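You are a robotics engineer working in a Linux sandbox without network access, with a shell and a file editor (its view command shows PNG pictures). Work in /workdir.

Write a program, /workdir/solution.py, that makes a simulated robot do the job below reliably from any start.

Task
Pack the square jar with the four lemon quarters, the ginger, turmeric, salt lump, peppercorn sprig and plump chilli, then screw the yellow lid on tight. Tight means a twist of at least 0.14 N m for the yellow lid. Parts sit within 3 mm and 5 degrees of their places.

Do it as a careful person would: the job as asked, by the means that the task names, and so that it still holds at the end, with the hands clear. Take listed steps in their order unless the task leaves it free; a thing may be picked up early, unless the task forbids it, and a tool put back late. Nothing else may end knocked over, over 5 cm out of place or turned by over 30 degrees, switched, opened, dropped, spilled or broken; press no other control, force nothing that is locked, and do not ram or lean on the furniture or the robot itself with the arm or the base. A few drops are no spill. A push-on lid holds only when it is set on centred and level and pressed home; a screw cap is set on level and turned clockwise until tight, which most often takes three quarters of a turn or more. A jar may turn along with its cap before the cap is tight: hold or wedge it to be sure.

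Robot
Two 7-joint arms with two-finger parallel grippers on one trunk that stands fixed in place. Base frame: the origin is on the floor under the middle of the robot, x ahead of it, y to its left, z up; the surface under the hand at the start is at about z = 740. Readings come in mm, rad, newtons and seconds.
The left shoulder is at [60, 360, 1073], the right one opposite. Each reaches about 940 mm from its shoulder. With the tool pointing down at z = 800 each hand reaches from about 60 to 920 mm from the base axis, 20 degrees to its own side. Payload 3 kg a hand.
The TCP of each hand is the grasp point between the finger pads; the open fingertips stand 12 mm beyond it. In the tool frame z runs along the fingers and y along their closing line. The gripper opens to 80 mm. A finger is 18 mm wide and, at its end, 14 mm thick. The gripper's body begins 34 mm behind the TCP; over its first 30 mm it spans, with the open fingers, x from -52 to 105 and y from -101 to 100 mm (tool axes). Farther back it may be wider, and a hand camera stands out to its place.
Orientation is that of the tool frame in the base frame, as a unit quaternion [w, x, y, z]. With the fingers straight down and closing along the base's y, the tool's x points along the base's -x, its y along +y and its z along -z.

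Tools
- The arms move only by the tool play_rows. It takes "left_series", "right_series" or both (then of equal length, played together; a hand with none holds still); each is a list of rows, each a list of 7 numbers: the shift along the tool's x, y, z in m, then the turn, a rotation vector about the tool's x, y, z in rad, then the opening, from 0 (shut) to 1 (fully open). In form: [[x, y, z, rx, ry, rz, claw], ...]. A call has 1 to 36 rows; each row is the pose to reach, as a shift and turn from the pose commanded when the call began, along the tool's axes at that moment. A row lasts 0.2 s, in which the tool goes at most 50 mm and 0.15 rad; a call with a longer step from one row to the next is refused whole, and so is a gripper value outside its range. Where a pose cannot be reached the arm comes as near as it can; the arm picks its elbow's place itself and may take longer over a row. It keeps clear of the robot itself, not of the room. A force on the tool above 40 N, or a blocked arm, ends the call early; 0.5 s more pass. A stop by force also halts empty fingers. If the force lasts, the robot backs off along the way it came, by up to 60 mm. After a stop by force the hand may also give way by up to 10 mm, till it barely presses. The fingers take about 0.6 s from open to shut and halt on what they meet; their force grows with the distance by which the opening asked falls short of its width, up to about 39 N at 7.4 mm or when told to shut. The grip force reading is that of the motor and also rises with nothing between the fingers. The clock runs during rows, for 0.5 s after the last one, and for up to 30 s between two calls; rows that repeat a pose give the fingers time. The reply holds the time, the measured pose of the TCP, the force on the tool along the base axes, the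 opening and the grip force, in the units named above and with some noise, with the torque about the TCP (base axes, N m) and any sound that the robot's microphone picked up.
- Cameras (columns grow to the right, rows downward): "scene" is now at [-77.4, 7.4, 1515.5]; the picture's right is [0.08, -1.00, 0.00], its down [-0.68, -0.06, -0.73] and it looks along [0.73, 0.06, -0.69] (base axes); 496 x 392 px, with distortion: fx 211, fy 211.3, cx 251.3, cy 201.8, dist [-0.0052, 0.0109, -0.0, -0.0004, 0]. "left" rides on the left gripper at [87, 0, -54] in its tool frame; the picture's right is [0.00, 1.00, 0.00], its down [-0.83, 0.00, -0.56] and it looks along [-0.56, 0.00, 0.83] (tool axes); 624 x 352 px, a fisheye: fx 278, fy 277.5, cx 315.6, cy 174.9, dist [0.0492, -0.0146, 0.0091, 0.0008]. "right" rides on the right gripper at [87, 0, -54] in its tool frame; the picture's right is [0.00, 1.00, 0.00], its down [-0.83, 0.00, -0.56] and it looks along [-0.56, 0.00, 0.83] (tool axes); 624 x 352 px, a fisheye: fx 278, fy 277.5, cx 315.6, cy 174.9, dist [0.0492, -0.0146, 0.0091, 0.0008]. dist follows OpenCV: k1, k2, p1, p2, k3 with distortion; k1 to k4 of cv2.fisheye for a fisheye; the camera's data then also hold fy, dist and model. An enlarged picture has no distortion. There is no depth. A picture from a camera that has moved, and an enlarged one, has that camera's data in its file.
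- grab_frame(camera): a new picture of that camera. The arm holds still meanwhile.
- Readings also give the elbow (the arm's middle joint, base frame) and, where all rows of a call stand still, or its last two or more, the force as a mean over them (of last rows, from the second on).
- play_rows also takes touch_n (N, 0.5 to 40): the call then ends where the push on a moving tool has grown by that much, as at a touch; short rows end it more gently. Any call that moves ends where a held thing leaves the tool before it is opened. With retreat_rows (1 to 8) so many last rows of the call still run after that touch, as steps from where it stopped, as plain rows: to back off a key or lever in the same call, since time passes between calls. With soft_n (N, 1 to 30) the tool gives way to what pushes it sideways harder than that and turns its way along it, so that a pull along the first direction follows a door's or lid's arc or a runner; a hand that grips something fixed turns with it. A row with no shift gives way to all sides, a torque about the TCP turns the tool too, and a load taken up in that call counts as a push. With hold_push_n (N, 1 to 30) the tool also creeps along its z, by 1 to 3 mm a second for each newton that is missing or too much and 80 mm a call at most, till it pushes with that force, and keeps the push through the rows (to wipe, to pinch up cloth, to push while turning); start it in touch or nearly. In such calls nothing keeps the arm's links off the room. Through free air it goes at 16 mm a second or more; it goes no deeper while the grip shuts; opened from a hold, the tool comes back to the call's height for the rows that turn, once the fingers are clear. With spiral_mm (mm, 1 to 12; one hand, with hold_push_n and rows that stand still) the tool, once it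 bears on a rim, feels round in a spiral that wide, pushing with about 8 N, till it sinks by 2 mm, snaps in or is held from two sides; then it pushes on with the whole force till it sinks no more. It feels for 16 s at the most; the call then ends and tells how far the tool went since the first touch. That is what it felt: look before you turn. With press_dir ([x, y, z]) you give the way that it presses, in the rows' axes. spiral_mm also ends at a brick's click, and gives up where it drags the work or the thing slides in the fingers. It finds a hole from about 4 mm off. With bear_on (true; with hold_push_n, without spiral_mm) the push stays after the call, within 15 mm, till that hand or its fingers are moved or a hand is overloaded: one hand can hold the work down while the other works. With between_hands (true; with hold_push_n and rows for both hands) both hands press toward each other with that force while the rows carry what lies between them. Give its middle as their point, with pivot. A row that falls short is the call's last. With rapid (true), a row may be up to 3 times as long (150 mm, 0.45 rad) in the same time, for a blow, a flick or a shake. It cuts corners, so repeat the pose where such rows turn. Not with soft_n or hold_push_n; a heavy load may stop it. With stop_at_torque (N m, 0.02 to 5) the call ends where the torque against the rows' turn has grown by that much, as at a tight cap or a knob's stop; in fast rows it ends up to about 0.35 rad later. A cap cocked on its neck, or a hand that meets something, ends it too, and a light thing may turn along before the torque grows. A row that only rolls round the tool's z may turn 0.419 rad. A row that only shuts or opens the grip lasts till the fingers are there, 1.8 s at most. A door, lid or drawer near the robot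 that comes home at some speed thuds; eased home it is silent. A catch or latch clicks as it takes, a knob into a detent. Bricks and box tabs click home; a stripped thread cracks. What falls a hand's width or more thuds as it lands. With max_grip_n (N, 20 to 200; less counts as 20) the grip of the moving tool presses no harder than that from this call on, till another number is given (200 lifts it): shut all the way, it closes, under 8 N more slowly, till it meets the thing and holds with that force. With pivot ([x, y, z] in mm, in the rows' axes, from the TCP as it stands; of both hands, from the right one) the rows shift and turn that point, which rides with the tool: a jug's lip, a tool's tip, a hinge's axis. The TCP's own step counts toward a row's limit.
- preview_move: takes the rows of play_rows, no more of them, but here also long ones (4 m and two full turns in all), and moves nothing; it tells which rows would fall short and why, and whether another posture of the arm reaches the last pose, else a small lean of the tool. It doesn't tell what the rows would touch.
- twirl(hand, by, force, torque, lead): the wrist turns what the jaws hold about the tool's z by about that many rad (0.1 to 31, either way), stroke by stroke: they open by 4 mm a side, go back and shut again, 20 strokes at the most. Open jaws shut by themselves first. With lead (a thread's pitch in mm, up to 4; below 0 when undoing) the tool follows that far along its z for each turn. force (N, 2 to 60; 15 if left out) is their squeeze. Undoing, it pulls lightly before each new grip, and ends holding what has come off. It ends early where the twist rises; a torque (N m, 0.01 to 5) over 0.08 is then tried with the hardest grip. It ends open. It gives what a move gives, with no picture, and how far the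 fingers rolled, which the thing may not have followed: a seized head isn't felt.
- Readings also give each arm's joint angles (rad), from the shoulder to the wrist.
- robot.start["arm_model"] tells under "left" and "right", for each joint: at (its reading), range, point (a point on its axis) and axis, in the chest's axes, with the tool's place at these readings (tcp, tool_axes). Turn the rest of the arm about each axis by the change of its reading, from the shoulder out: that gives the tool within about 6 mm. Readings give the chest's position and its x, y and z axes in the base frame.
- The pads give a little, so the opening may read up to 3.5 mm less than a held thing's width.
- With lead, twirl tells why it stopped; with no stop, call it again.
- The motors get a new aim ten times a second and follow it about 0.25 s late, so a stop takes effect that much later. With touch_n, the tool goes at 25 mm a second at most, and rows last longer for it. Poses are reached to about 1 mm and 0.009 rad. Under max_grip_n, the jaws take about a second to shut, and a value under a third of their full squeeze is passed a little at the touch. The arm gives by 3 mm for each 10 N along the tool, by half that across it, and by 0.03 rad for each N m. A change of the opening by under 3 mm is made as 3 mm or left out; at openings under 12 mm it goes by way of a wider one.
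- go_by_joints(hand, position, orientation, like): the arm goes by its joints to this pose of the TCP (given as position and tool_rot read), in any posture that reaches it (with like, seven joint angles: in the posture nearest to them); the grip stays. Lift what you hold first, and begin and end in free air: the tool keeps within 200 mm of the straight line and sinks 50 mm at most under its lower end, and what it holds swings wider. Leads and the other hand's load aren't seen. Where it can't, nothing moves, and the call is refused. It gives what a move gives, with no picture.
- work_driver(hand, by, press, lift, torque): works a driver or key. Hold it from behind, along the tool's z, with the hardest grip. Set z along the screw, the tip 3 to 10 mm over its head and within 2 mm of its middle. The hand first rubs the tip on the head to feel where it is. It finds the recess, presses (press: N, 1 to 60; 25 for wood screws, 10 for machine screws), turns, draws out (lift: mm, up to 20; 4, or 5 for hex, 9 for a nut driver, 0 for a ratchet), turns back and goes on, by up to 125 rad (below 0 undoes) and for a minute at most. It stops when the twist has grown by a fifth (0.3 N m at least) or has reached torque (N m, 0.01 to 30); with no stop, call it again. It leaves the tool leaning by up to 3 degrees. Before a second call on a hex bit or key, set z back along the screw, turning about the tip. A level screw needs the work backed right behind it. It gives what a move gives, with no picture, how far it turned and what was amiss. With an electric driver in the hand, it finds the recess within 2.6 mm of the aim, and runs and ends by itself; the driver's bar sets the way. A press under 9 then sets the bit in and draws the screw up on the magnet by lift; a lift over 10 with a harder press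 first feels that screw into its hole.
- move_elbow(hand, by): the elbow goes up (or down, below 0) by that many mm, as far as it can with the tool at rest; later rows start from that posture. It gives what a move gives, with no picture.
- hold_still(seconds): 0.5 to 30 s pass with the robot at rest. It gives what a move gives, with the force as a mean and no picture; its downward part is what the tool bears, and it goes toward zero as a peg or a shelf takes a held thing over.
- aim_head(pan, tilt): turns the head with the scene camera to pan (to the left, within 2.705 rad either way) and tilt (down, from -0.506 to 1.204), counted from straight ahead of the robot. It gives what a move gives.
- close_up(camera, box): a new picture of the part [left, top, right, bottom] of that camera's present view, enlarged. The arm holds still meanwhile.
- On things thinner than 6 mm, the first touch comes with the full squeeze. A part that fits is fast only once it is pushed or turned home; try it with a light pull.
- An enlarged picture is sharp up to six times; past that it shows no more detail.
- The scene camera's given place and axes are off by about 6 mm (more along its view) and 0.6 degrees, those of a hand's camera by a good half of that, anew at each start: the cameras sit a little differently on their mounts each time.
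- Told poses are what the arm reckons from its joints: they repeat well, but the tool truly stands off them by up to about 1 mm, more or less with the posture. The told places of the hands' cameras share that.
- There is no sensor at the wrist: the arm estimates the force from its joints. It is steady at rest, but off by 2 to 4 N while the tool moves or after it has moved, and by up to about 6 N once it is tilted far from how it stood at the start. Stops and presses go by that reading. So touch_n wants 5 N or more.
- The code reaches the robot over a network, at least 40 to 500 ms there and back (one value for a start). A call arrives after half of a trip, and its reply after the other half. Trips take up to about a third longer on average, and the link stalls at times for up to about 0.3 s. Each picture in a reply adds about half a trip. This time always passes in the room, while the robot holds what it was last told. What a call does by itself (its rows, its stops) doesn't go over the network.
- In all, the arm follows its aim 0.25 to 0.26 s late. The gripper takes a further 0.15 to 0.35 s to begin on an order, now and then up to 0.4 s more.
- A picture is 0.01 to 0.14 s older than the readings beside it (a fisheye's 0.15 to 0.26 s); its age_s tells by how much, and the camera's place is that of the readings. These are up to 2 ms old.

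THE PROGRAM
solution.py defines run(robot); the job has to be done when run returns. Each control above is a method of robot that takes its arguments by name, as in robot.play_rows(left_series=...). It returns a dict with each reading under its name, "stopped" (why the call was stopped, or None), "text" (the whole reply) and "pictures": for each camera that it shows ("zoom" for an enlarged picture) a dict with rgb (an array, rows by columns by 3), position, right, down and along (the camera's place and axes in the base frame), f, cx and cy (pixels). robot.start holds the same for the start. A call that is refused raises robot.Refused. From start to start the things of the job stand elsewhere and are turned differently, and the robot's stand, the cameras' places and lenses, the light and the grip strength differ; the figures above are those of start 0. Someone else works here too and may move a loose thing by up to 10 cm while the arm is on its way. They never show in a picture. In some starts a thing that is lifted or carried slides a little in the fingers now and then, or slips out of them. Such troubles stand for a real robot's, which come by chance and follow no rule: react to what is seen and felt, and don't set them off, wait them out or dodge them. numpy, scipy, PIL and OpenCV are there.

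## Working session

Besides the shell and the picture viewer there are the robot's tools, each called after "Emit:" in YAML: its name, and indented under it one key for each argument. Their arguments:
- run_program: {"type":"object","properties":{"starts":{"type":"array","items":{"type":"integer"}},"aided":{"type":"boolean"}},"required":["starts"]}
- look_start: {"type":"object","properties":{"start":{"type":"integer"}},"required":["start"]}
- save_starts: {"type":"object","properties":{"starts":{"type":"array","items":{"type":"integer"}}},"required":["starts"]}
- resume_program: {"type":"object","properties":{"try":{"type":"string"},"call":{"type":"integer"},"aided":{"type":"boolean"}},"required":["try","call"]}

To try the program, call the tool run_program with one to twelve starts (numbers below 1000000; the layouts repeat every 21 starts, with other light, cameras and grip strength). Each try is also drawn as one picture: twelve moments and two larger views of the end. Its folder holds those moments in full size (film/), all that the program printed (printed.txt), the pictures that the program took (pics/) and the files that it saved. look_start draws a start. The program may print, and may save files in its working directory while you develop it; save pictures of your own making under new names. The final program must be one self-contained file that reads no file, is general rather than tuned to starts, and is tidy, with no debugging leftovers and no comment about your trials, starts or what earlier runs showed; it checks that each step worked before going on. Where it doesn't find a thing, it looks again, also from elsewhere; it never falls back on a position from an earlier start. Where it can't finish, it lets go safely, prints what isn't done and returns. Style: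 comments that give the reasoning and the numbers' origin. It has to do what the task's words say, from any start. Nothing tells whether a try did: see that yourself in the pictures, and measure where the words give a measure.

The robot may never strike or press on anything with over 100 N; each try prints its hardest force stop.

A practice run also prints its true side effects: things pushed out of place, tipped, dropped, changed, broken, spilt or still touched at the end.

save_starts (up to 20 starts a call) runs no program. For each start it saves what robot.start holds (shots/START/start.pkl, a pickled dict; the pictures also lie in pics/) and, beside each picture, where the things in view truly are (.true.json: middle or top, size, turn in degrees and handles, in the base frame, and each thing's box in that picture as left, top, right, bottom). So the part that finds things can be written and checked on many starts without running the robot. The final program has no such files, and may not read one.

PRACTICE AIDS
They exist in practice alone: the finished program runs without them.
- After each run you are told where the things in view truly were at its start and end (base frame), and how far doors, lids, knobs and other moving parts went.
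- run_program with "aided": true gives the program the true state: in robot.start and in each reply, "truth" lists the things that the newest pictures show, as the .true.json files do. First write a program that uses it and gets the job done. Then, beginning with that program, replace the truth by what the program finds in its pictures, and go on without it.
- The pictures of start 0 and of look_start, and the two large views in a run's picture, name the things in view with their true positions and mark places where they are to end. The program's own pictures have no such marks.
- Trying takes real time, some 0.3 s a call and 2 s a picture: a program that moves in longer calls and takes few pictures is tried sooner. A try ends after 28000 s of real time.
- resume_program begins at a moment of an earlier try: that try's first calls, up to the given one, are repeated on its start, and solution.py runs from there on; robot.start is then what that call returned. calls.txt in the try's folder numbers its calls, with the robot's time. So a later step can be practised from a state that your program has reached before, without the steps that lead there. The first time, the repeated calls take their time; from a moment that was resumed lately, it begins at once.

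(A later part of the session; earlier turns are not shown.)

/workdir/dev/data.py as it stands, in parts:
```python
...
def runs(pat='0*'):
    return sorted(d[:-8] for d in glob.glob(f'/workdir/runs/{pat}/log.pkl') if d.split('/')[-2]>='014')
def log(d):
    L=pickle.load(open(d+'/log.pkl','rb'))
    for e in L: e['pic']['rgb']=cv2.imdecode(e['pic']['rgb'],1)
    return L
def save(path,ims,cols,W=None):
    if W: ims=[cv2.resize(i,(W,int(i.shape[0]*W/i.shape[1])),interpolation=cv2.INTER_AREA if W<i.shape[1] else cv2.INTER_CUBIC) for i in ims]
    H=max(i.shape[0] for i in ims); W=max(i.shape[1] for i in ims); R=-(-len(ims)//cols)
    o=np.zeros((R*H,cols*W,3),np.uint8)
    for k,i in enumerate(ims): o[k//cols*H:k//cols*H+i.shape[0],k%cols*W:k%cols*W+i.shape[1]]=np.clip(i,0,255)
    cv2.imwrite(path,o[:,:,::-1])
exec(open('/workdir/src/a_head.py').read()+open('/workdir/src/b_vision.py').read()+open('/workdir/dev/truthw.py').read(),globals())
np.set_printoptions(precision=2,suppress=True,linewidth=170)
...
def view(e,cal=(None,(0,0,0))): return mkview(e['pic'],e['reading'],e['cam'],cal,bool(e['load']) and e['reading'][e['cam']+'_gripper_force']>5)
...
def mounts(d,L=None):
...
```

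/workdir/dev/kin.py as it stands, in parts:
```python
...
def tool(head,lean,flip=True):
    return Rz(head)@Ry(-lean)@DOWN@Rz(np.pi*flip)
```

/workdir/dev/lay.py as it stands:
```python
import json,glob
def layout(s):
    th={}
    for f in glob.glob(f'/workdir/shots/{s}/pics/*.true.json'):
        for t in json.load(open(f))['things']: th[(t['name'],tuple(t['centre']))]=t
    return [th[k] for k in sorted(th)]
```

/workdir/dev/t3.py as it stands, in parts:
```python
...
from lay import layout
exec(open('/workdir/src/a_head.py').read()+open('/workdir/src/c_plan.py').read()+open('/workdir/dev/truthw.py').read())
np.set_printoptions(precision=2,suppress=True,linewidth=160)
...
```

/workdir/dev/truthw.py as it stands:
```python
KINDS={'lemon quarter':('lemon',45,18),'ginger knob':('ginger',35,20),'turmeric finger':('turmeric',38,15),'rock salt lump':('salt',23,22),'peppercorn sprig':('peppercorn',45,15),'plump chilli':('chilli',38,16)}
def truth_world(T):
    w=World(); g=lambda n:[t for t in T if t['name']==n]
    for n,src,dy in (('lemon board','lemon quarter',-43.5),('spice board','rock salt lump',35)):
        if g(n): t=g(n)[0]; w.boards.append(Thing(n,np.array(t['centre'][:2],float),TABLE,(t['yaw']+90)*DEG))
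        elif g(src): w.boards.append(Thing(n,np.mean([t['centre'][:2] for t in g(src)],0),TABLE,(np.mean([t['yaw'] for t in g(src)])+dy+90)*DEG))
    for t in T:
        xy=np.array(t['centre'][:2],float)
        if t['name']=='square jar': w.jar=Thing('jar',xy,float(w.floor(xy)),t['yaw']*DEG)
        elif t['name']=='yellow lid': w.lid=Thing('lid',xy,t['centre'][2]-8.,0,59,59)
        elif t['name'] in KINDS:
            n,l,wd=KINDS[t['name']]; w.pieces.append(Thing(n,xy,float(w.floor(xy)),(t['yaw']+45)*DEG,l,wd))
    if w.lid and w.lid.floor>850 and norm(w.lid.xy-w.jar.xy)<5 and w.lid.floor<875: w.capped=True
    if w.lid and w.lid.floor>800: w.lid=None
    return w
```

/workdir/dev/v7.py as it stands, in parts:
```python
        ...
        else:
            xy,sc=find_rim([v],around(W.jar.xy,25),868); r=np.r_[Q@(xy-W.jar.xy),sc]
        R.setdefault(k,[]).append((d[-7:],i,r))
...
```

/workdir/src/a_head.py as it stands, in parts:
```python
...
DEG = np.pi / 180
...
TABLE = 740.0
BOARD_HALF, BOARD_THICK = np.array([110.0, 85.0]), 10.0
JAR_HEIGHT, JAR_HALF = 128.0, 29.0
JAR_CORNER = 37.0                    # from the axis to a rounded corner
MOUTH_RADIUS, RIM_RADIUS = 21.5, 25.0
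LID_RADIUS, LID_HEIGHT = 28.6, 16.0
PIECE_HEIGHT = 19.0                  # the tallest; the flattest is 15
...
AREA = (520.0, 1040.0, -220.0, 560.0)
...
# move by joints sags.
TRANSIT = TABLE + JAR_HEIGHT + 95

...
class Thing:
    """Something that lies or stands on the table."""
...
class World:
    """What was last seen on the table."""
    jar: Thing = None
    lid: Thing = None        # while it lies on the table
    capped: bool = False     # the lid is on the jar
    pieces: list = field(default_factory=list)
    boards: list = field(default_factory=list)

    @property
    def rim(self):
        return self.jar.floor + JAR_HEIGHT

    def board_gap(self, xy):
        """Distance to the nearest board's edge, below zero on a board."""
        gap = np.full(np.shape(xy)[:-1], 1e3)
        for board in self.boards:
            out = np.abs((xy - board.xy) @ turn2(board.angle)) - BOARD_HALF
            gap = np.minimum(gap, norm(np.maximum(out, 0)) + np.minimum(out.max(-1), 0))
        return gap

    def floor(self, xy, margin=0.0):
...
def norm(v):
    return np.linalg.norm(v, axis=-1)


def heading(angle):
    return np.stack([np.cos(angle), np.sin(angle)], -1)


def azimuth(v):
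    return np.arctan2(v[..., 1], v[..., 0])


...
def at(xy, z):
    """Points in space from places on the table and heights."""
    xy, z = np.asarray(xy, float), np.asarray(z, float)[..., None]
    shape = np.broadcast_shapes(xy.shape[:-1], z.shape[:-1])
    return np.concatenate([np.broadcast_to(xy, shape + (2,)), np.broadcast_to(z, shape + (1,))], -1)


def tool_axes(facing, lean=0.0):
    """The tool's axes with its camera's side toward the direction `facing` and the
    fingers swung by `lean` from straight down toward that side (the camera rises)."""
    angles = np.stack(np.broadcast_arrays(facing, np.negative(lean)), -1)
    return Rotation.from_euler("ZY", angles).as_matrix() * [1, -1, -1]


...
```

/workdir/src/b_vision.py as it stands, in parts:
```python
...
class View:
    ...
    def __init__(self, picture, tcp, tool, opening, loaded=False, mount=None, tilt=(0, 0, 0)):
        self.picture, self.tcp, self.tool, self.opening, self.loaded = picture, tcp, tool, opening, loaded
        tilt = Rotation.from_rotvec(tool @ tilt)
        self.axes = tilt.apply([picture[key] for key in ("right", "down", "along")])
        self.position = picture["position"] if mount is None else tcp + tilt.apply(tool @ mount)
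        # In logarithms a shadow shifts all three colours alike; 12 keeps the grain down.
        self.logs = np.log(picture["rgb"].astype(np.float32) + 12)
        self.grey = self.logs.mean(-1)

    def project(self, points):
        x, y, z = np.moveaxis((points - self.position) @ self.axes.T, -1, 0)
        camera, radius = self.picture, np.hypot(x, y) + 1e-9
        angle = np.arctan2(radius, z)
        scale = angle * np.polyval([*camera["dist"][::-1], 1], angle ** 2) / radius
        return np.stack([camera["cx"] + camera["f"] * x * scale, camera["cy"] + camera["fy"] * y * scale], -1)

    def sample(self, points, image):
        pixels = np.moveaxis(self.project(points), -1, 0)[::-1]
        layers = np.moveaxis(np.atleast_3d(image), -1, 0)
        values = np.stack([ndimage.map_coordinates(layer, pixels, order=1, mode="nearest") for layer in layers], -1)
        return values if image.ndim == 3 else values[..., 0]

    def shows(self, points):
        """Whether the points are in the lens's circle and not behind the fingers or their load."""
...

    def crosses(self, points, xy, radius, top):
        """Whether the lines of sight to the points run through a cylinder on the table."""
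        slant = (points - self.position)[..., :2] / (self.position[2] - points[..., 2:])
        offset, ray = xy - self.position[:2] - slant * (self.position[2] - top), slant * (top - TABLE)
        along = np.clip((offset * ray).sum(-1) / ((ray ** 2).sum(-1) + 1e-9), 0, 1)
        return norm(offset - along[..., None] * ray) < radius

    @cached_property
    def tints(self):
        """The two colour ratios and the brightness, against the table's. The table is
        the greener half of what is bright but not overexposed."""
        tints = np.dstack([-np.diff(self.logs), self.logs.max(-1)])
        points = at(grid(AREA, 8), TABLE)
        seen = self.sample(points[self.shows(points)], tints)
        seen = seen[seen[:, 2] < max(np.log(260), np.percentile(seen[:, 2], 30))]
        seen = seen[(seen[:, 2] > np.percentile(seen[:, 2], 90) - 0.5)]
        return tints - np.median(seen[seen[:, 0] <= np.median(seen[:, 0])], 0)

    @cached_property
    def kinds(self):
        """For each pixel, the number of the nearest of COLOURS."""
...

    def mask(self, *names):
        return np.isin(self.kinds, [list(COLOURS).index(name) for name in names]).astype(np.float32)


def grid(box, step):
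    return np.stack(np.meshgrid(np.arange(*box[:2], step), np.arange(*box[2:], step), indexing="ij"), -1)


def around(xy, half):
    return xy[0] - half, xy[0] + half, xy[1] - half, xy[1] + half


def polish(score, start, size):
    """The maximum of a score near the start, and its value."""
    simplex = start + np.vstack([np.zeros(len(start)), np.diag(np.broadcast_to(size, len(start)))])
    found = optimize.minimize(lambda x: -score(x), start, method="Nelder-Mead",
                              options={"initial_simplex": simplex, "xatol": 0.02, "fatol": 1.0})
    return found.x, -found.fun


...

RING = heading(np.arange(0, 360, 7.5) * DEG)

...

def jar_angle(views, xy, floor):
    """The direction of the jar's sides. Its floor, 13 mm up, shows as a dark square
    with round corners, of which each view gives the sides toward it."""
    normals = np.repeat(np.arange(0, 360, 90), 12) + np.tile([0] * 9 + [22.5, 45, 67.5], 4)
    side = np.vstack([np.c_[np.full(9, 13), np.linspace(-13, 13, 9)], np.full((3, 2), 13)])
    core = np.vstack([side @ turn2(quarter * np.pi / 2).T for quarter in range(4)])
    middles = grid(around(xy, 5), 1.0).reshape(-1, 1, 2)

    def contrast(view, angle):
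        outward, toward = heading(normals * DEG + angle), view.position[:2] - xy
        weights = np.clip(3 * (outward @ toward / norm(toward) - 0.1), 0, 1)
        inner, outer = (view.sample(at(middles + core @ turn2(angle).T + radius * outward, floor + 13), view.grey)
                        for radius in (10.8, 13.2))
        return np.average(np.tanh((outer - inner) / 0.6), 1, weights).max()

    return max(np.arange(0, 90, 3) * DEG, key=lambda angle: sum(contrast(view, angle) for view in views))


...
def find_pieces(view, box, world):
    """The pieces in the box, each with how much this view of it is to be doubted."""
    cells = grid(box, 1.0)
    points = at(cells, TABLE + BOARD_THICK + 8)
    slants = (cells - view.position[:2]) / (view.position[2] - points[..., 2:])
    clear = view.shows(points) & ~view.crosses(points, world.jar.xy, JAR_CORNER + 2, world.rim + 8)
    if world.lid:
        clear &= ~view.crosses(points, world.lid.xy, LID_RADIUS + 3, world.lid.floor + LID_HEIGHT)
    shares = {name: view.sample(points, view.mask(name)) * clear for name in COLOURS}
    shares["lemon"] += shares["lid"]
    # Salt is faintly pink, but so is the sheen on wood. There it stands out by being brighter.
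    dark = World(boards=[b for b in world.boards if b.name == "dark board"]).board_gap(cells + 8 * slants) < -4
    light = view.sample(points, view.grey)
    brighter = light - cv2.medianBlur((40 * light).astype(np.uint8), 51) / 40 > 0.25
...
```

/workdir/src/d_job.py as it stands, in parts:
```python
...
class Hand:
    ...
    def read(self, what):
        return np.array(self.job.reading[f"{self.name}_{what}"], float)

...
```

View /tmp/a.png

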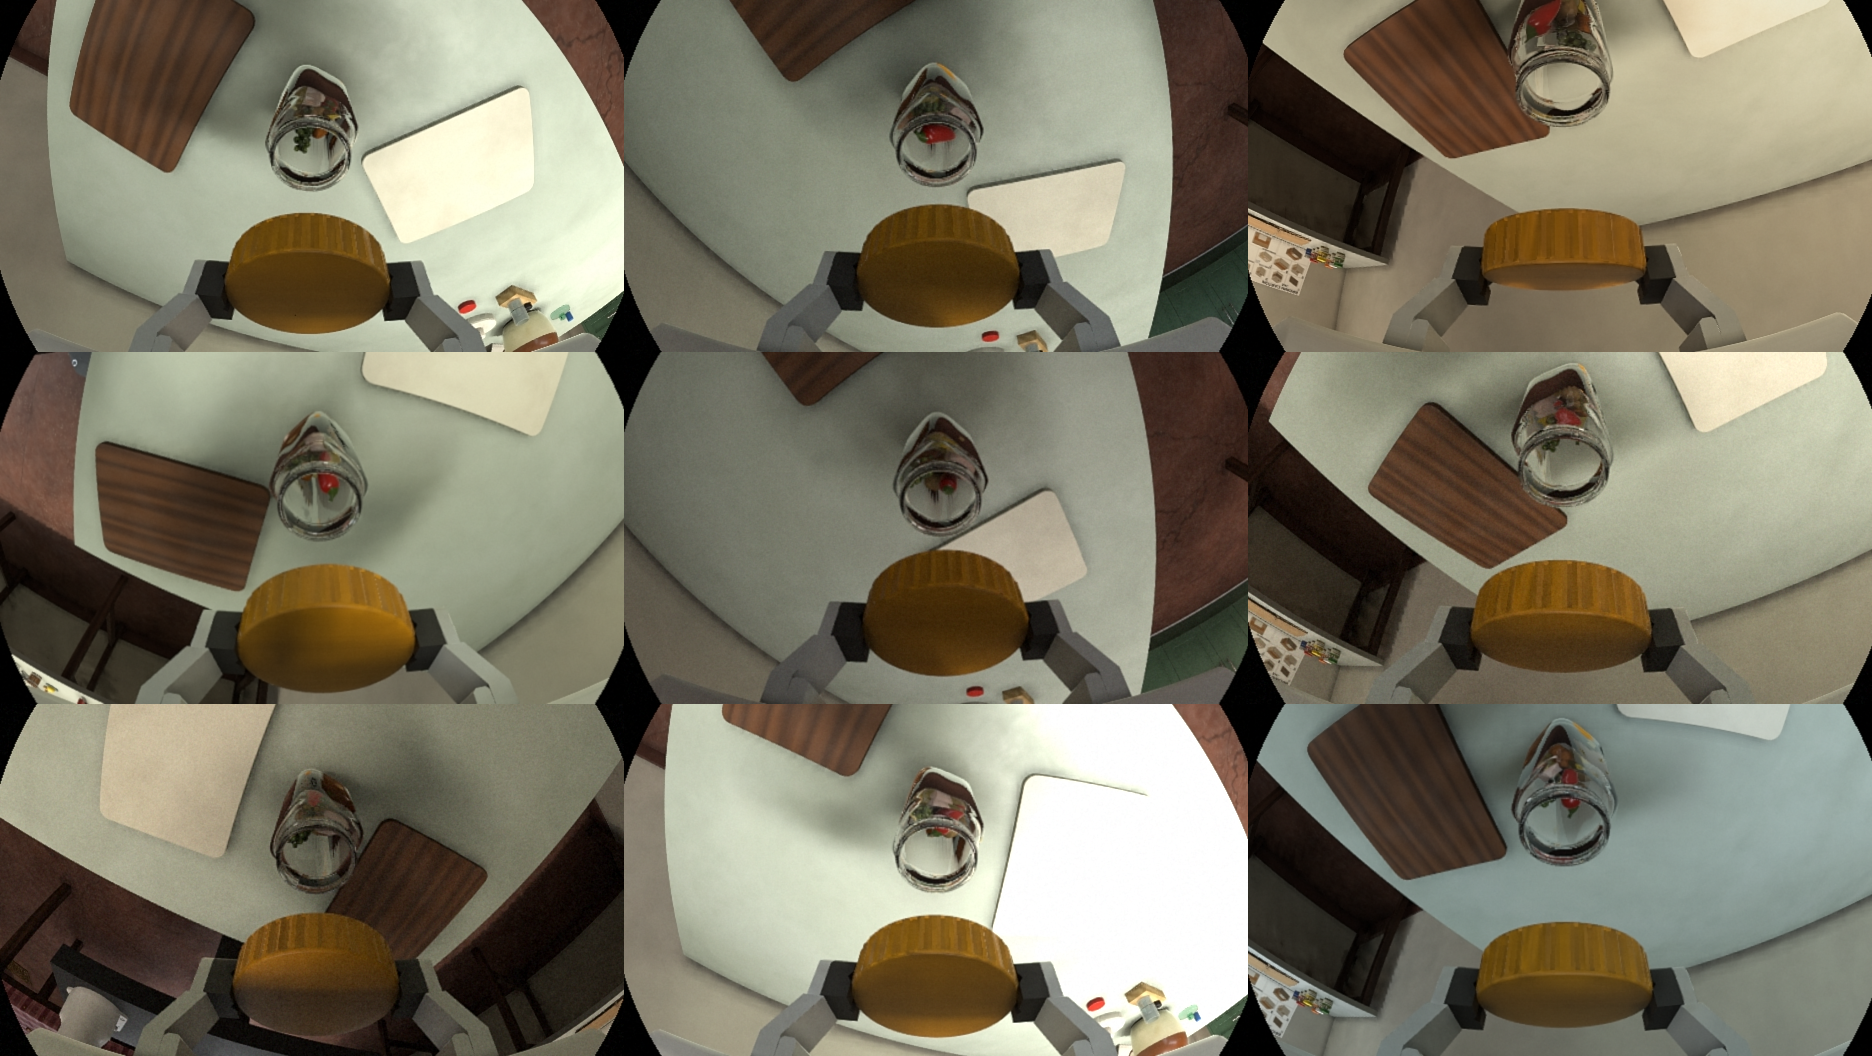

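```bash
cd /workdir; python - <<'E'
s=open('src/b_vision.py').read()
a=s.index('RING = heading'); b=s.index('def jar_angle')
s=s[:a]+'''def lid_contrast(view, middle, axes, reach):
    """The step in yellow along a lid's outline, which is the far half of its top and
    the near half of its lower edge. `middle` is that edge's middle."""
    outward, up = at(heading(np.arange(0, 360, 7.5) * DEG), 0) @ axes.T, axes[:, 2]
    edge = middle + LID_RADIUS * outward
    far = (((edge - view.position) * outward).sum(-1) > 0)[:, None]
    edge, outward = edge + LID_HEIGHT * far * up, outward + np.where(far, up, -up)
    inner, outer = (view.sample(edge + side * outward, view.yellow) for side in (-reach, reach))
    return np.clip(inner - outer, 0, 3)


def find_lid(view, box, floor):
    """The lid, if it rests at that height: a yellow disc of the right size."""
    cells = grid(box, 2)
    points = at(cells, floor + LID_HEIGHT / 2)
    yellow = view.sample(points, view.mask("lid", "lemon")) * view.shows(points)
    radius = norm(grid((-40, 41, -40, 41), 2))
    disc = (radius < 26) / (radius < 26).sum() - (radius > 36) / (radius > 36).sum()
    fit = cv2.filter2D(yellow, -1, disc, borderType=cv2.BORDER_CONSTANT)
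    if fit.max() < 0.6:
        return None
    xy = cells[np.unravel_index(fit.argmax(), fit.shape)]
    for reach in (3, 1):
        xy, _ = polish(lambda xy: lid_contrast(view, at(xy, floor), np.eye(3), reach).mean(), xy, reach)
    whole = (lid_contrast(view, at(xy, floor), np.eye(3), 2) > 0.4).mean() > 0.6
    return Thing("lid", xy, floor, 0, 2 * LID_RADIUS, 2 * LID_RADIUS) if whole else None


def find_held_lid(view, aim, lean):
    """The lid in the fingers, where it can slide along the pads and tip about their
    line: the middle of its lower edge (tool frame), and the lean that holds it level."""
    def score(x, reach):
        middle = view.tcp + view.tool @ [x[0], 0, x[1]]
        return lid_contrast(view, middle, view.tool @ tool_axes(0, x[2] * DEG).T, reach).mean()

    found = np.array([aim[0], aim[2], lean / DEG])
    for reach in (5, 2, 0.6):
        found, _ = polish(lambda x: score(x, reach), found, reach)
    return np.array([found[0], 0, found[1]]), found[2] * DEG


def rim_score(view, xy, reach):
    """How well the jar's neck shows at these places, from three arcs: the near rim is
    dark against the mouth, so is the foot of the far wall, and the far rim is the
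    last edge before the plain table. The radii are those that fit its pictures best."""
    toward = azimuth(view.position[:2] - xy)[..., None]

    def arc(middle, half, radius, z, sides=(-reach, reach)):
        outward = heading(toward + (middle + np.linspace(-half, half, 15)) * DEG)
        return np.diff([view.sample(at(xy[..., None, :] + (radius + side) * outward, z), view.grey) for side in sides], axis=0)

    near = np.tanh(-arc(0, 75, 22.7, RIM)[0] / 0.4)
    wall = np.tanh(-arc(180, 55, 21.3, RIM - 12)[0] / 0.6)
    far = np.tanh(np.abs(arc(180, 105, 25.4, RIM, (-reach, reach, reach + 2, reach + 4))) / 0.3)
    return (near + wall / 2 + far[0] - far[1:].mean(0)).mean(-1) / 2.5 * view.shows(at(xy, RIM))


def find_rim(views, known):
    """The middle of the jar's rim. It scores 0.4 to 0.8, and other edges up to 0.4;
    so unless it shows well where it was, the whole table is searched."""
    def score(xy, reach):
        return np.mean([rim_score(view, xy, reach) for view in views], 0)

    for box in [around(known.xy, 15)] * bool(known) + [AREA] if known else [AREA]:
        places = grid(box, 3).reshape(-1, 2)
        starts = places[np.argsort(-score(places, 2))[:5]]
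        xy, value = max((polish(lambda xy: score(xy, 1.2), xy, 1.5) for xy in starts), key=lambda found: found[1])
        if value > 0.5:
            break
    return xy, value


'''+s[b:]
s=s.replace("for box in [around(known.xy, 15)] * bool(known) + [AREA] if known else [AREA]:","for box in [around(known.xy, 15), AREA] if known else [AREA]:")
s=s.replace("        self.grey = self.logs.mean(-1)\n","        self.grey, self.yellow = self.logs.mean(-1), self.logs @ [1, 1, -2]\n")
s=s.replace("world.rim","RIM")
s=s.replace("def jar_angle(views, xy, floor):","def jar_angle(views, xy):").replace("radius * outward, floor + 13)","radius * outward, TABLE + 13)")
open('src/b_vision.py','w').write(s)
s=open('src/a_head.py').read()
s=s.replace('''    @property
    def rim(self):
        return self.jar.floor + JAR_HEIGHT

''','')
s=s.replace('''JAR_HEIGHT, JAR_HALF = 128.0, 29.0
JAR_CORNER = 37.0                    # from the axis to a rounded corner
MOUTH_RADIUS, RIM_RADIUS = 21.5, 25.0
''','''RIM = TABLE + 128                    # height of the jar's mouth, which is 43 wide
JAR_HALF, JAR_CORNER = 29.0, 37.0    # from its axis to a side, and to a rounded corner
''').replace("TRANSIT = TABLE + JAR_HEIGHT + 95","TRANSIT = RIM + 95")
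open('src/a_head.py','w').write(s)
s=open('src/c_plan.py').read().replace("world.rim","RIM"); open('src/c_plan.py','w').write(s)
E
cd dev; cat > v11.py <<'E'
from data import *
import time
for d in runs():
    L=log(d); M=mounts(d,L)
    for i,e in enumerate(L):
        if e['tags'][1]=='set_lid' and e['load'] and e['kind']!='zoom':
            v=view(e,M[e['cam']]); t=e['all']['yellow lid'][0]; true=v.tool.T@(np.array(t['centre'])-[0,0,8]-v.tcp); lean=np.arcsin(v.tool[2,0])
            out=[find_held_lid(v,true+o[:3],lean+o[3]*DEG) for o in np.array([[0,0,0,0],[6,0,4,12],[-6,0,5,-15]])]
            W=truth_world([t for x in e['all'].values() for t in x]); t0=time.time()
            print(d[-7:],true,'%.1f'%(lean/DEG),*[np.r_[(a-true)[::2],(l-lean)/DEG] for a,l in out],find_rim([v],W.jar)[0]-W.jar.xy,'%.1f'%(time.time()-t0))
E
python v11.py
```

```text
_start0 [ 1.29  0.27 14.29] -0.2 [-0.03 -0.54 -1.62] [-0.02 -0.55 -1.62] [-0.02 -0.55 -1.61] [-0.61  0.24] 0.2
_start1 [-0.05  0.03 14.1 ] 0.2 [-0.39 -0.22 -0.86] [-0.38 -0.22 -0.88] [-0.39 -0.22 -0.86] [ 0.28 -1.4 ] 0.2
start16 [ 6.81  0.2  15.91] -23.9 [  8.68  -1.24 -14.93] [13.01  1.39 -5.03] [  8.68  -1.24 -14.92] [ 0.62 -0.69] 0.2
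_start2 [-0.02 -0.11 12.7 ] -0.1 [ 0.87 -1.03 -1.9 ] [ 0.87 -1.03 -1.9 ] [ 0.88 -1.03 -1.91] [-0.5  -0.32] 0.2
_start3 [ 0.48 -0.16 15.  ] -0.0 [ 0.36 -0.69 -1.74] [ 0.35 -0.68 -1.73] [ 0.36 -0.7  -1.7 ] [-0.52 -1.53] 0.1
_start4 [ 4.21 -0.67 14.74] -12.2 [6.26 5.32 0.33] [ 3.57 14.4   9.43] [-0.04 -0.56 -1.23] [-0.16  1.45] 0.2
_start5 [-0.09 -0.13 12.6 ] 0.3 [ 1.11 -0.24 -1.75] [-1.25 -3.7  13.91] [ -6.9   17.98 -18.23] [ 0.59 -1.22] 0.1
_start7 [-1.3   0.22 15.3 ] -0.1 [ 1.12 -1.43 -1.52] [ 1.12 -1.43 -1.52] [ 1.14 -1.45 -1.53] [-0.26 -0.1 ] 0.1
_start8 [ 4.41 -0.03 16.24] -12.1 [-0.06 -1.1  -1.37] [ 4.29 -1.17  4.  ] [  8.92   0.09 -18.57] [0.64 0.27] 0.1
```

```bash
cd /workdir; python - <<'E'
s=open('src/b_vision.py').read()
a=s.index('def find_held_lid'); b=s.index('def rim_score')
s=s[:a]+'''def find_held_lid(view, aim, lean):
    """The lid in the fingers, where it can slide along the pads and tip about their
    line: the middle of its lower edge (tool frame), and the lean that holds it level."""
    def score(slide, tip, reach):
        middle = view.tcp + (aim + np.insert(slide, 1, 0, -1)) @ view.tool.T
        return lid_contrast(view, middle[..., None, :], view.tool @ tool_axes(0, lean + tip * DEG).T, reach).mean(-1)

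    slides = grid((-16, 17, -12, 13), 2.0).reshape(-1, 2)
    tip = max(range(-30, 31, 3), key=lambda tip: score(slides, tip, 1.2).max())
    found, _ = polish(lambda x: score(x[:2], x[2], 0.6), np.r_[slides[score(slides, tip, 1.2).argmax()], tip], 1.5)
    return aim + [found[0], 0, found[1]], lean + found[2] * DEG


'''+s[b:]
s=s.replace("far = (((edge - view.position) * outward).sum(-1) > 0)[:, None]","far = (((edge - view.position) * outward).sum(-1) > 0)[..., None]")
open('src/b_vision.py','w').write(s)
E
cd dev; python v11.py; sed -i 's/^for d in runs/import data,sys; data.LID_HEIGHT=float(sys.argv[1]); data.LID_RADIUS=float(sys.argv[2])\nfor d in runs/' v11.py; python v11.py 15 28.6; python v11.py 16 29
```

```text
_start0 [ 1.29  0.27 14.29] -0.2 [ 0.31 -0.76 -1.89] [ 0.31 -0.76 -1.89] [ 0.3  -0.75 -1.89] [-0.61  0.24] 0.2
_start1 [-0.05  0.03 14.1 ] 0.2 [-0.41 -0.19 -0.92] [-0.41 -0.19 -0.92] [-0.21 -0.33 -1.03] [ 0.28 -1.4 ] 0.2
start16 [ 6.81  0.2  15.91] -23.9 [-4.57  9.99 -9.85] [-4.57  9.99 -9.85] [-1.09  0.04  0.1 ] [ 0.62 -0.69] 0.1
_start2 [-0.02 -0.11 12.7 ] -0.1 [ 0.87 -1.02 -1.9 ] [ 0.87 -1.02 -1.9 ] [ 0.87 -1.02 -1.91] [-0.5  -0.32] 0.2
_start3 [ 0.48 -0.16 15.  ] -0.0 [ 0.6  -0.83 -1.74] [ 0.6  -0.83 -1.74] [ 0.6  -0.83 -1.74] [-0.52 -1.53] 0.1
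_start4 [ 4.21 -0.67 14.74] -12.2 [-1.96  1.09  0.72] [-1.96  1.09  0.72] [-1.96  1.09  0.72] [-0.16  1.45] 0.1
_start5 [-0.09 -0.13 12.6 ] 0.3 [ 1.61 -0.6  -2.11] [ 1.61 -0.6  -2.11] [ -6.43  17.56 -18.5 ] [ 0.59 -1.22] 0.1
_start7 [-1.3   0.22 15.3 ] -0.1 [ 0.83 -1.14 -1.02] [ 0.83 -1.14 -1.02] [ 0.84 -1.15 -1.02] [-0.26 -0.1 ] 0.1
_start8 [ 4.41 -0.03 16.24] -12.1 [ 0.11 -1.29 -1.6 ] [ 0.11 -1.29 -1.6 ] [-0.05 -1.11 -1.38] [0.64 0.27] 0.1
_start0 [ 1.29  0.27 14.29] -0.2 [ 0.61 -1.58 -0.9 ] [ 0.61 -1.58 -0.9 ] [ 0.6  -1.57 -0.88] [-0.61  0.24] 0.1
_start1 [-0.05  0.03 14.1 ] 0.2 [ 0.58 -1.72 -0.88] [ 0.58 -1.72 -0.88] [ 0.58 -1.72 -0.89] [ 0.28 -1.4 ] 0.1
start16 [ 6.81  0.2  15.91] -23.9 [-0.83 -0.88  1.1 ] [-0.83 -0.88  1.1 ] [ 1.26 -2.85 -0.44] [ 0.62 -0.69] 0.1
_start2 [-0.02 -0.11 12.7 ] -0.1 [ 0.96 -1.73 -0.62] [ 0.96 -1.73 -0.62] [ 1.24 -1.91 -0.92] [-0.5  -0.32] 0.1
_start3 [ 0.48 -0.16 15.  ] -0.0 [ 0.83 -1.6  -0.66] [ 0.83 -1.6  -0.66] [ 0.84 -1.63 -0.63] [-0.52 -1.53] 0.2
_start4 [ 4.21 -0.67 14.74] -12.2 [-0.49 -0.63  0.7 ] [-0.49 -0.63  0.7 ] [-0.51 -0.66  0.78] [-0.16  1.45] 0.2
_start5 [-0.09 -0.13 12.6 ] 0.3 [ 2.06 -3.26  2.07] [ -4.21  14.82 -18.78] [ -4.22  14.82 -18.79] [ 0.59 -1.22] 0.2
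_start7 [-1.3   0.22 15.3 ] -0.1 [ 1.89 -2.56 -0.97] [ 1.89 -2.56 -0.97] [ 1.89 -2.56 -0.97] [-0.26 -0.1 ] 0.2
_start8 [ 4.41 -0.03 16.24] -12.1 [ 0.71 -2.36 -0.82] [ 0.71 -2.36 -0.82] [ 0.73 -2.36 -0.86] [0.64 0.27] 0.1
_start0 [ 1.29  0.27 14.29] -0.2 [-0.85 -0.04 -1.67] [-0.85 -0.04 -1.67] [-0.88 -0.01 -1.65] [-0.61  0.24] 0.2
_start1 [-0.05  0.03 14.1 ] 0.2 [-1.27  0.35 -1.05] [-1.27  0.35 -1.05] [-1.27  0.35 -1.05] [ 0.28 -1.4 ] 0.1
start16 [ 6.81  0.2  15.91] -23.9 [-1.83  0.56  0.16] [-1.83  0.56  0.16] [-0.11 -1.06 -1.16] [ 0.62 -0.69] 0.1
_start2 [-0.02 -0.11 12.7 ] -0.1 [-0.33 -0.26 -1.57] [-0.33 -0.26 -1.57] [-0.33 -0.27 -1.59] [-0.5  -0.32] 0.1
_start3 [ 0.48 -0.16 15.  ] -0.0 [-0.37 -0.14 -1.67] [-0.37 -0.14 -1.67] [-0.36 -0.13 -1.69] [-0.52 -1.53] 0.1
_start4 [ 4.21 -0.67 14.74] -12.2 [-3.04  1.81  0.97] [-3.04  1.81  0.97] [-0.71 -0.06 -1.23] [-0.16  1.45] 0.1
_start5 [-0.09 -0.13 12.6 ] 0.3 [ 0.48  0.13 -1.91] [ 0.48  0.13 -1.91] [ -7.78  18.91 -18.72] [ 0.59 -1.22] 0.2
_start7 [-1.3   0.22 15.3 ] -0.1 [-0.33 -0.43 -0.86] [-0.33 -0.43 -0.86] [-0.34 -0.42 -0.85] [-0.26 -0.1 ] 0.2
_start8 [ 4.41 -0.03 16.24] -12.1 [-0.98 -0.56 -1.36] [-0.98 -0.56 -1.36] [-1.01 -0.54 -1.34] [0.64 0.27] 0.2
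```

```bash
cd /workdir; python - <<'E'
s=open('src/b_vision.py').read()
s=s.replace("        self.grey, self.yellow = self.logs.mean(-1), self.logs @ [1, 1, -2]\n","        self.grey = self.logs.mean(-1)\n")
s=s.replace('''    def mask(self, *names):''','''    @cached_property
    def yellow(self):
        """0 on table and wood, 1 on the lid in light or shade, and in between at its edge."""
        return np.clip((self.tints[..., 1] - 0.25) / 0.35, 0, 1)

    def mask(self, *names):''')
s=s.replace("    return np.clip(inner - outer, 0, 3)\n","    return inner - outer\n")
s=s.replace('view.sample(points, view.mask("lid", "lemon")) * view.shows(points)','view.sample(points, view.yellow) * view.shows(points)')
open('src/b_vision.py','w').write(s)
E
cd dev; python v11.py 16 28.6; python v11.py 16 28.3;  python v11.py 16.5 28.6; sed -i 's/find_rim(\[v\],around(W.jar.xy,25),868)/find_rim([v],W.jar)/' v7.py; python v7.py | grep True,\ F; python v6.py | grep lid
```

```text
_start0 [ 1.29  0.27 14.29] -0.2 [-0.14 -0.28 -1.51] [-0.14 -0.28 -1.51] [-0.12 -0.3  -1.53] [-0.61  0.24] 0.1
_start1 [-0.05  0.03 14.1 ] 0.2 [-1.32  0.87  0.06] [-1.32  0.87  0.06] [-0.66  0.43 -0.36] [ 0.28 -1.4 ] 0.2
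start16 [ 6.81  0.2  15.91] -23.9 [ -5.37  11.37 -10.55] [ -5.37  11.37 -10.55] [  8.56  -1.31 -14.6 ] [ 0.62 -0.69] 0.2
_start2 [-0.02 -0.11 12.7 ] -0.1 [ 0.77 -0.66 -2.64] [ 0.77 -0.66 -2.64] [ 0.77 -0.66 -2.66] [-0.5  -0.32] 0.2
_start3 [ 0.48 -0.16 15.  ] -0.0 [-0.93  0.86 -0.11] [-0.93  0.86 -0.11] [-0.94  0.86 -0.11] [-0.52 -1.53] 0.2
_start4 [ 4.21 -0.67 14.74] -12.2 [-1.37  1.4  -0.01] [-1.37  1.4  -0.01] [-1.43  1.43  0.06] [-0.16  1.45] 0.2
_start5 [-0.09 -0.13 12.6 ] 0.3 [ -6.33  18.75 -21.43] [ -6.8   17.82 -18.08] [ -8.26  20.48 -19.72] [ 0.59 -1.22] 0.2
_start7 [-1.3   0.22 15.3 ] -0.1 [ 0.28 -0.62 -1.1 ] [ 0.28 -0.62 -1.1 ] [ 0.28 -0.63 -1.09] [-0.26 -0.1 ] 0.1
_start8 [ 4.41 -0.03 16.24] -12.1 [ 0.13 -0.69 -1.34] [ 0.13 -0.69 -1.34] [ 0.14 -0.71 -1.35] [0.64 0.27] 0.1
_start0 [ 1.29  0.27 14.29] -0.2 [ 0.91 -0.88 -1.52] [ 0.91 -0.88 -1.52] [-1.38  0.96  0.78] [-0.61  0.24] 0.1
_start1 [-0.05  0.03 14.1 ] 0.2 [-0.35  0.25 -0.08] [-0.35  0.25 -0.08] [ 0.63 -0.64 -1.48] [ 0.28 -1.4 ] 0.1
start16 [ 6.81  0.2  15.91] -23.9 [ -5.26  11.33 -10.46] [ -5.26  11.33 -10.46] [  9.61  -2.21 -14.85] [ 0.62 -0.69] 0.1
_start2 [-0.02 -0.11 12.7 ] -0.1 [ 1.51 -1.07 -2.57] [ 1.51 -1.07 -2.57] [ 1.51 -1.06 -2.57] [-0.5  -0.32] 0.1
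_start3 [ 0.48 -0.16 15.  ] -0.0 [ 0.06  0.22 -0.17] [ 0.06  0.22 -0.17] [ 0.04  0.24 -0.15] [-0.52 -1.53] 0.2
_start4 [ 4.21 -0.67 14.74] -12.2 [-0.81  1.04  0.18] [-0.81  1.04  0.18] [-0.8   1.03  0.19] [-0.16  1.45] 0.1
_start5 [-0.09 -0.13 12.6 ] 0.3 [ -6.47  18.91 -20.74] [ -7.59  18.54 -17.07] [ -6.47  18.9  -20.74] [ 0.59 -1.22] 0.2
_start7 [-1.3   0.22 15.3 ] -0.1 [ 1.35 -1.21 -1.2 ] [ 1.35 -1.21 -1.2 ] [ 1.34 -1.22 -1.17] [-0.26 -0.1 ] 0.1
_start8 [ 4.41 -0.03 16.24] -12.1 [ 0.9  -1.22 -1.5 ] [ 0.9  -1.22 -1.5 ] [ 0.9  -1.21 -1.5 ] [0.64 0.27] 0.1
_start0 [ 1.29  0.27 14.29] -0.2 [-0.08  0.1  -1.85] [-0.08  0.1  -1.85] [-0.08  0.1  -1.85] [-0.61  0.24] 0.1
_start1 [-0.05  0.03 14.1 ] 0.2 [-1.27  1.16 -0.6 ] [-1.27  1.16 -0.6 ] [-0.56  0.59 -1.35] [ 0.28 -1.4 ] 0.1
start16 [ 6.81  0.2  15.91] -23.9 [ -6.48  12.77 -10.69] [ -6.48  12.77 -10.69] [  9.18  -1.53 -15.31] [ 0.62 -0.69] 0.2
_start2 [-0.02 -0.11 12.7 ] -0.1 [ 0.53 -0.04 -2.56] [ 0.53 -0.04 -2.56] [ 0.51 -0.05 -2.67] [-0.5  -0.32] 0.1
_start3 [ 0.48 -0.16 15.  ] -0.0 [-0.63  0.71 -1.74] [-0.63  0.71 -1.74] [-0.95  1.28 -0.45] [-0.52 -1.53] 0.2
_start4 [ 4.21 -0.67 14.74] -12.2 [-1.63  1.85 -0.27] [-1.63  1.85 -0.27] [-1.63  1.86 -0.26] [-0.16  1.45] 0.2
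_start5 [-0.09 -0.13 12.6 ] 0.3 [ -5.04  14.78 -16.33] [ -6.72  18.17 -18.83] [ -7.55  20.18 -21.19] [ 0.59 -1.22] 0.1
_start7 [-1.3   0.22 15.3 ] -0.1 [ 0.38 -0.19 -1.27] [ 0.38 -0.19 -1.27] [ 0.37 -0.19 -1.24] [-0.26 -0.1 ] 0.1
_start8 [ 4.41 -0.03 16.24] -12.1 [-0.03 -0.31 -1.83] [-0.03 -0.31 -1.83] [-0.03 -0.31 -1.83] [0.64 0.27] 0.1
('lid', 'hi') 10 miss [] mean [ 0.15 -0.22  0.    0.    0.  ] sd [1.08 0.74 0.   0.   0.  ] max [2.93 1.55 0.   0.   0.  ]
('lid', 'lo') 9 miss [] mean [-0.4  -0.03  0.    0.    0.  ] sd [0.3  0.38 0.   0.   0.  ] max [1.04 0.61 0.   0.   0.  ]Traceback (most recent call last):
  File "/workdir/dev/v7.py", line 23, in <module>
    for p in (Q.T@r[:2]+rad*RING+40)/.4: im[int(np.clip(p[0],0,199)),int(np.clip(p[1],0,199))]=(255,0,0)
                            ^^^^
NameError: name 'RING' is not defined
```

```bash
cd /workdir/dev; echo "RING=heading(np.arange(0,360,7.5)*DEG)" >> data.py; cat > v12.py <<'E'
from data import *
ims=[]
for d in runs():
    if d[-7:] not in('start16','_start5','_start2'): continue
    L=log(d); M=mounts(d,L)
    for i,e in enumerate(L):
        if e['tags'][1]=='set_lid' and e['load'] and e['kind']!='zoom':
            v=view(e,M[e['cam']]); t=e['all']['yellow lid'][0]; true=v.tool.T@(np.array(t['centre'])-[0,0,8]-v.tcp); lean=np.arcsin(v.tool[2,0])
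            a,l=find_held_lid(v,true,lean)
            for src in (v.picture['rgb'],np.dstack([v.yellow*255]*3).astype(np.uint8)):
              im=cv2.resize(src[180:,200:430],None,fx=3.5,fy=3.5,interpolation=cv2.INTER_CUBIC)
              for (aa,ll,c) in ((true,lean,(0,255,0)),(a,l,(255,0,0))):
                ax=v.tool@tool_axes(0,ll).T
                print(lid_contrast(v,v.tcp+v.tool@aa,ax,.6).mean())
                for h in (0,16):
                    for p in v.project(v.tcp+v.tool@aa+at(28.6*RING,h)@ax.T): cv2.circle(im,tuple(((p-[200,180]+.5)*3.5).astype(int)),2,c,-1)
              ims.append(im)
save('/tmp/a.png',ims,2)
E
python v12.py
```

```text
0.37429214
0.59863186
0.37429214
0.59863186
0.6851899
0.79257506
0.6851899
0.79257506
0.3915783
0.46301255
0.3915783
0.46301255
```

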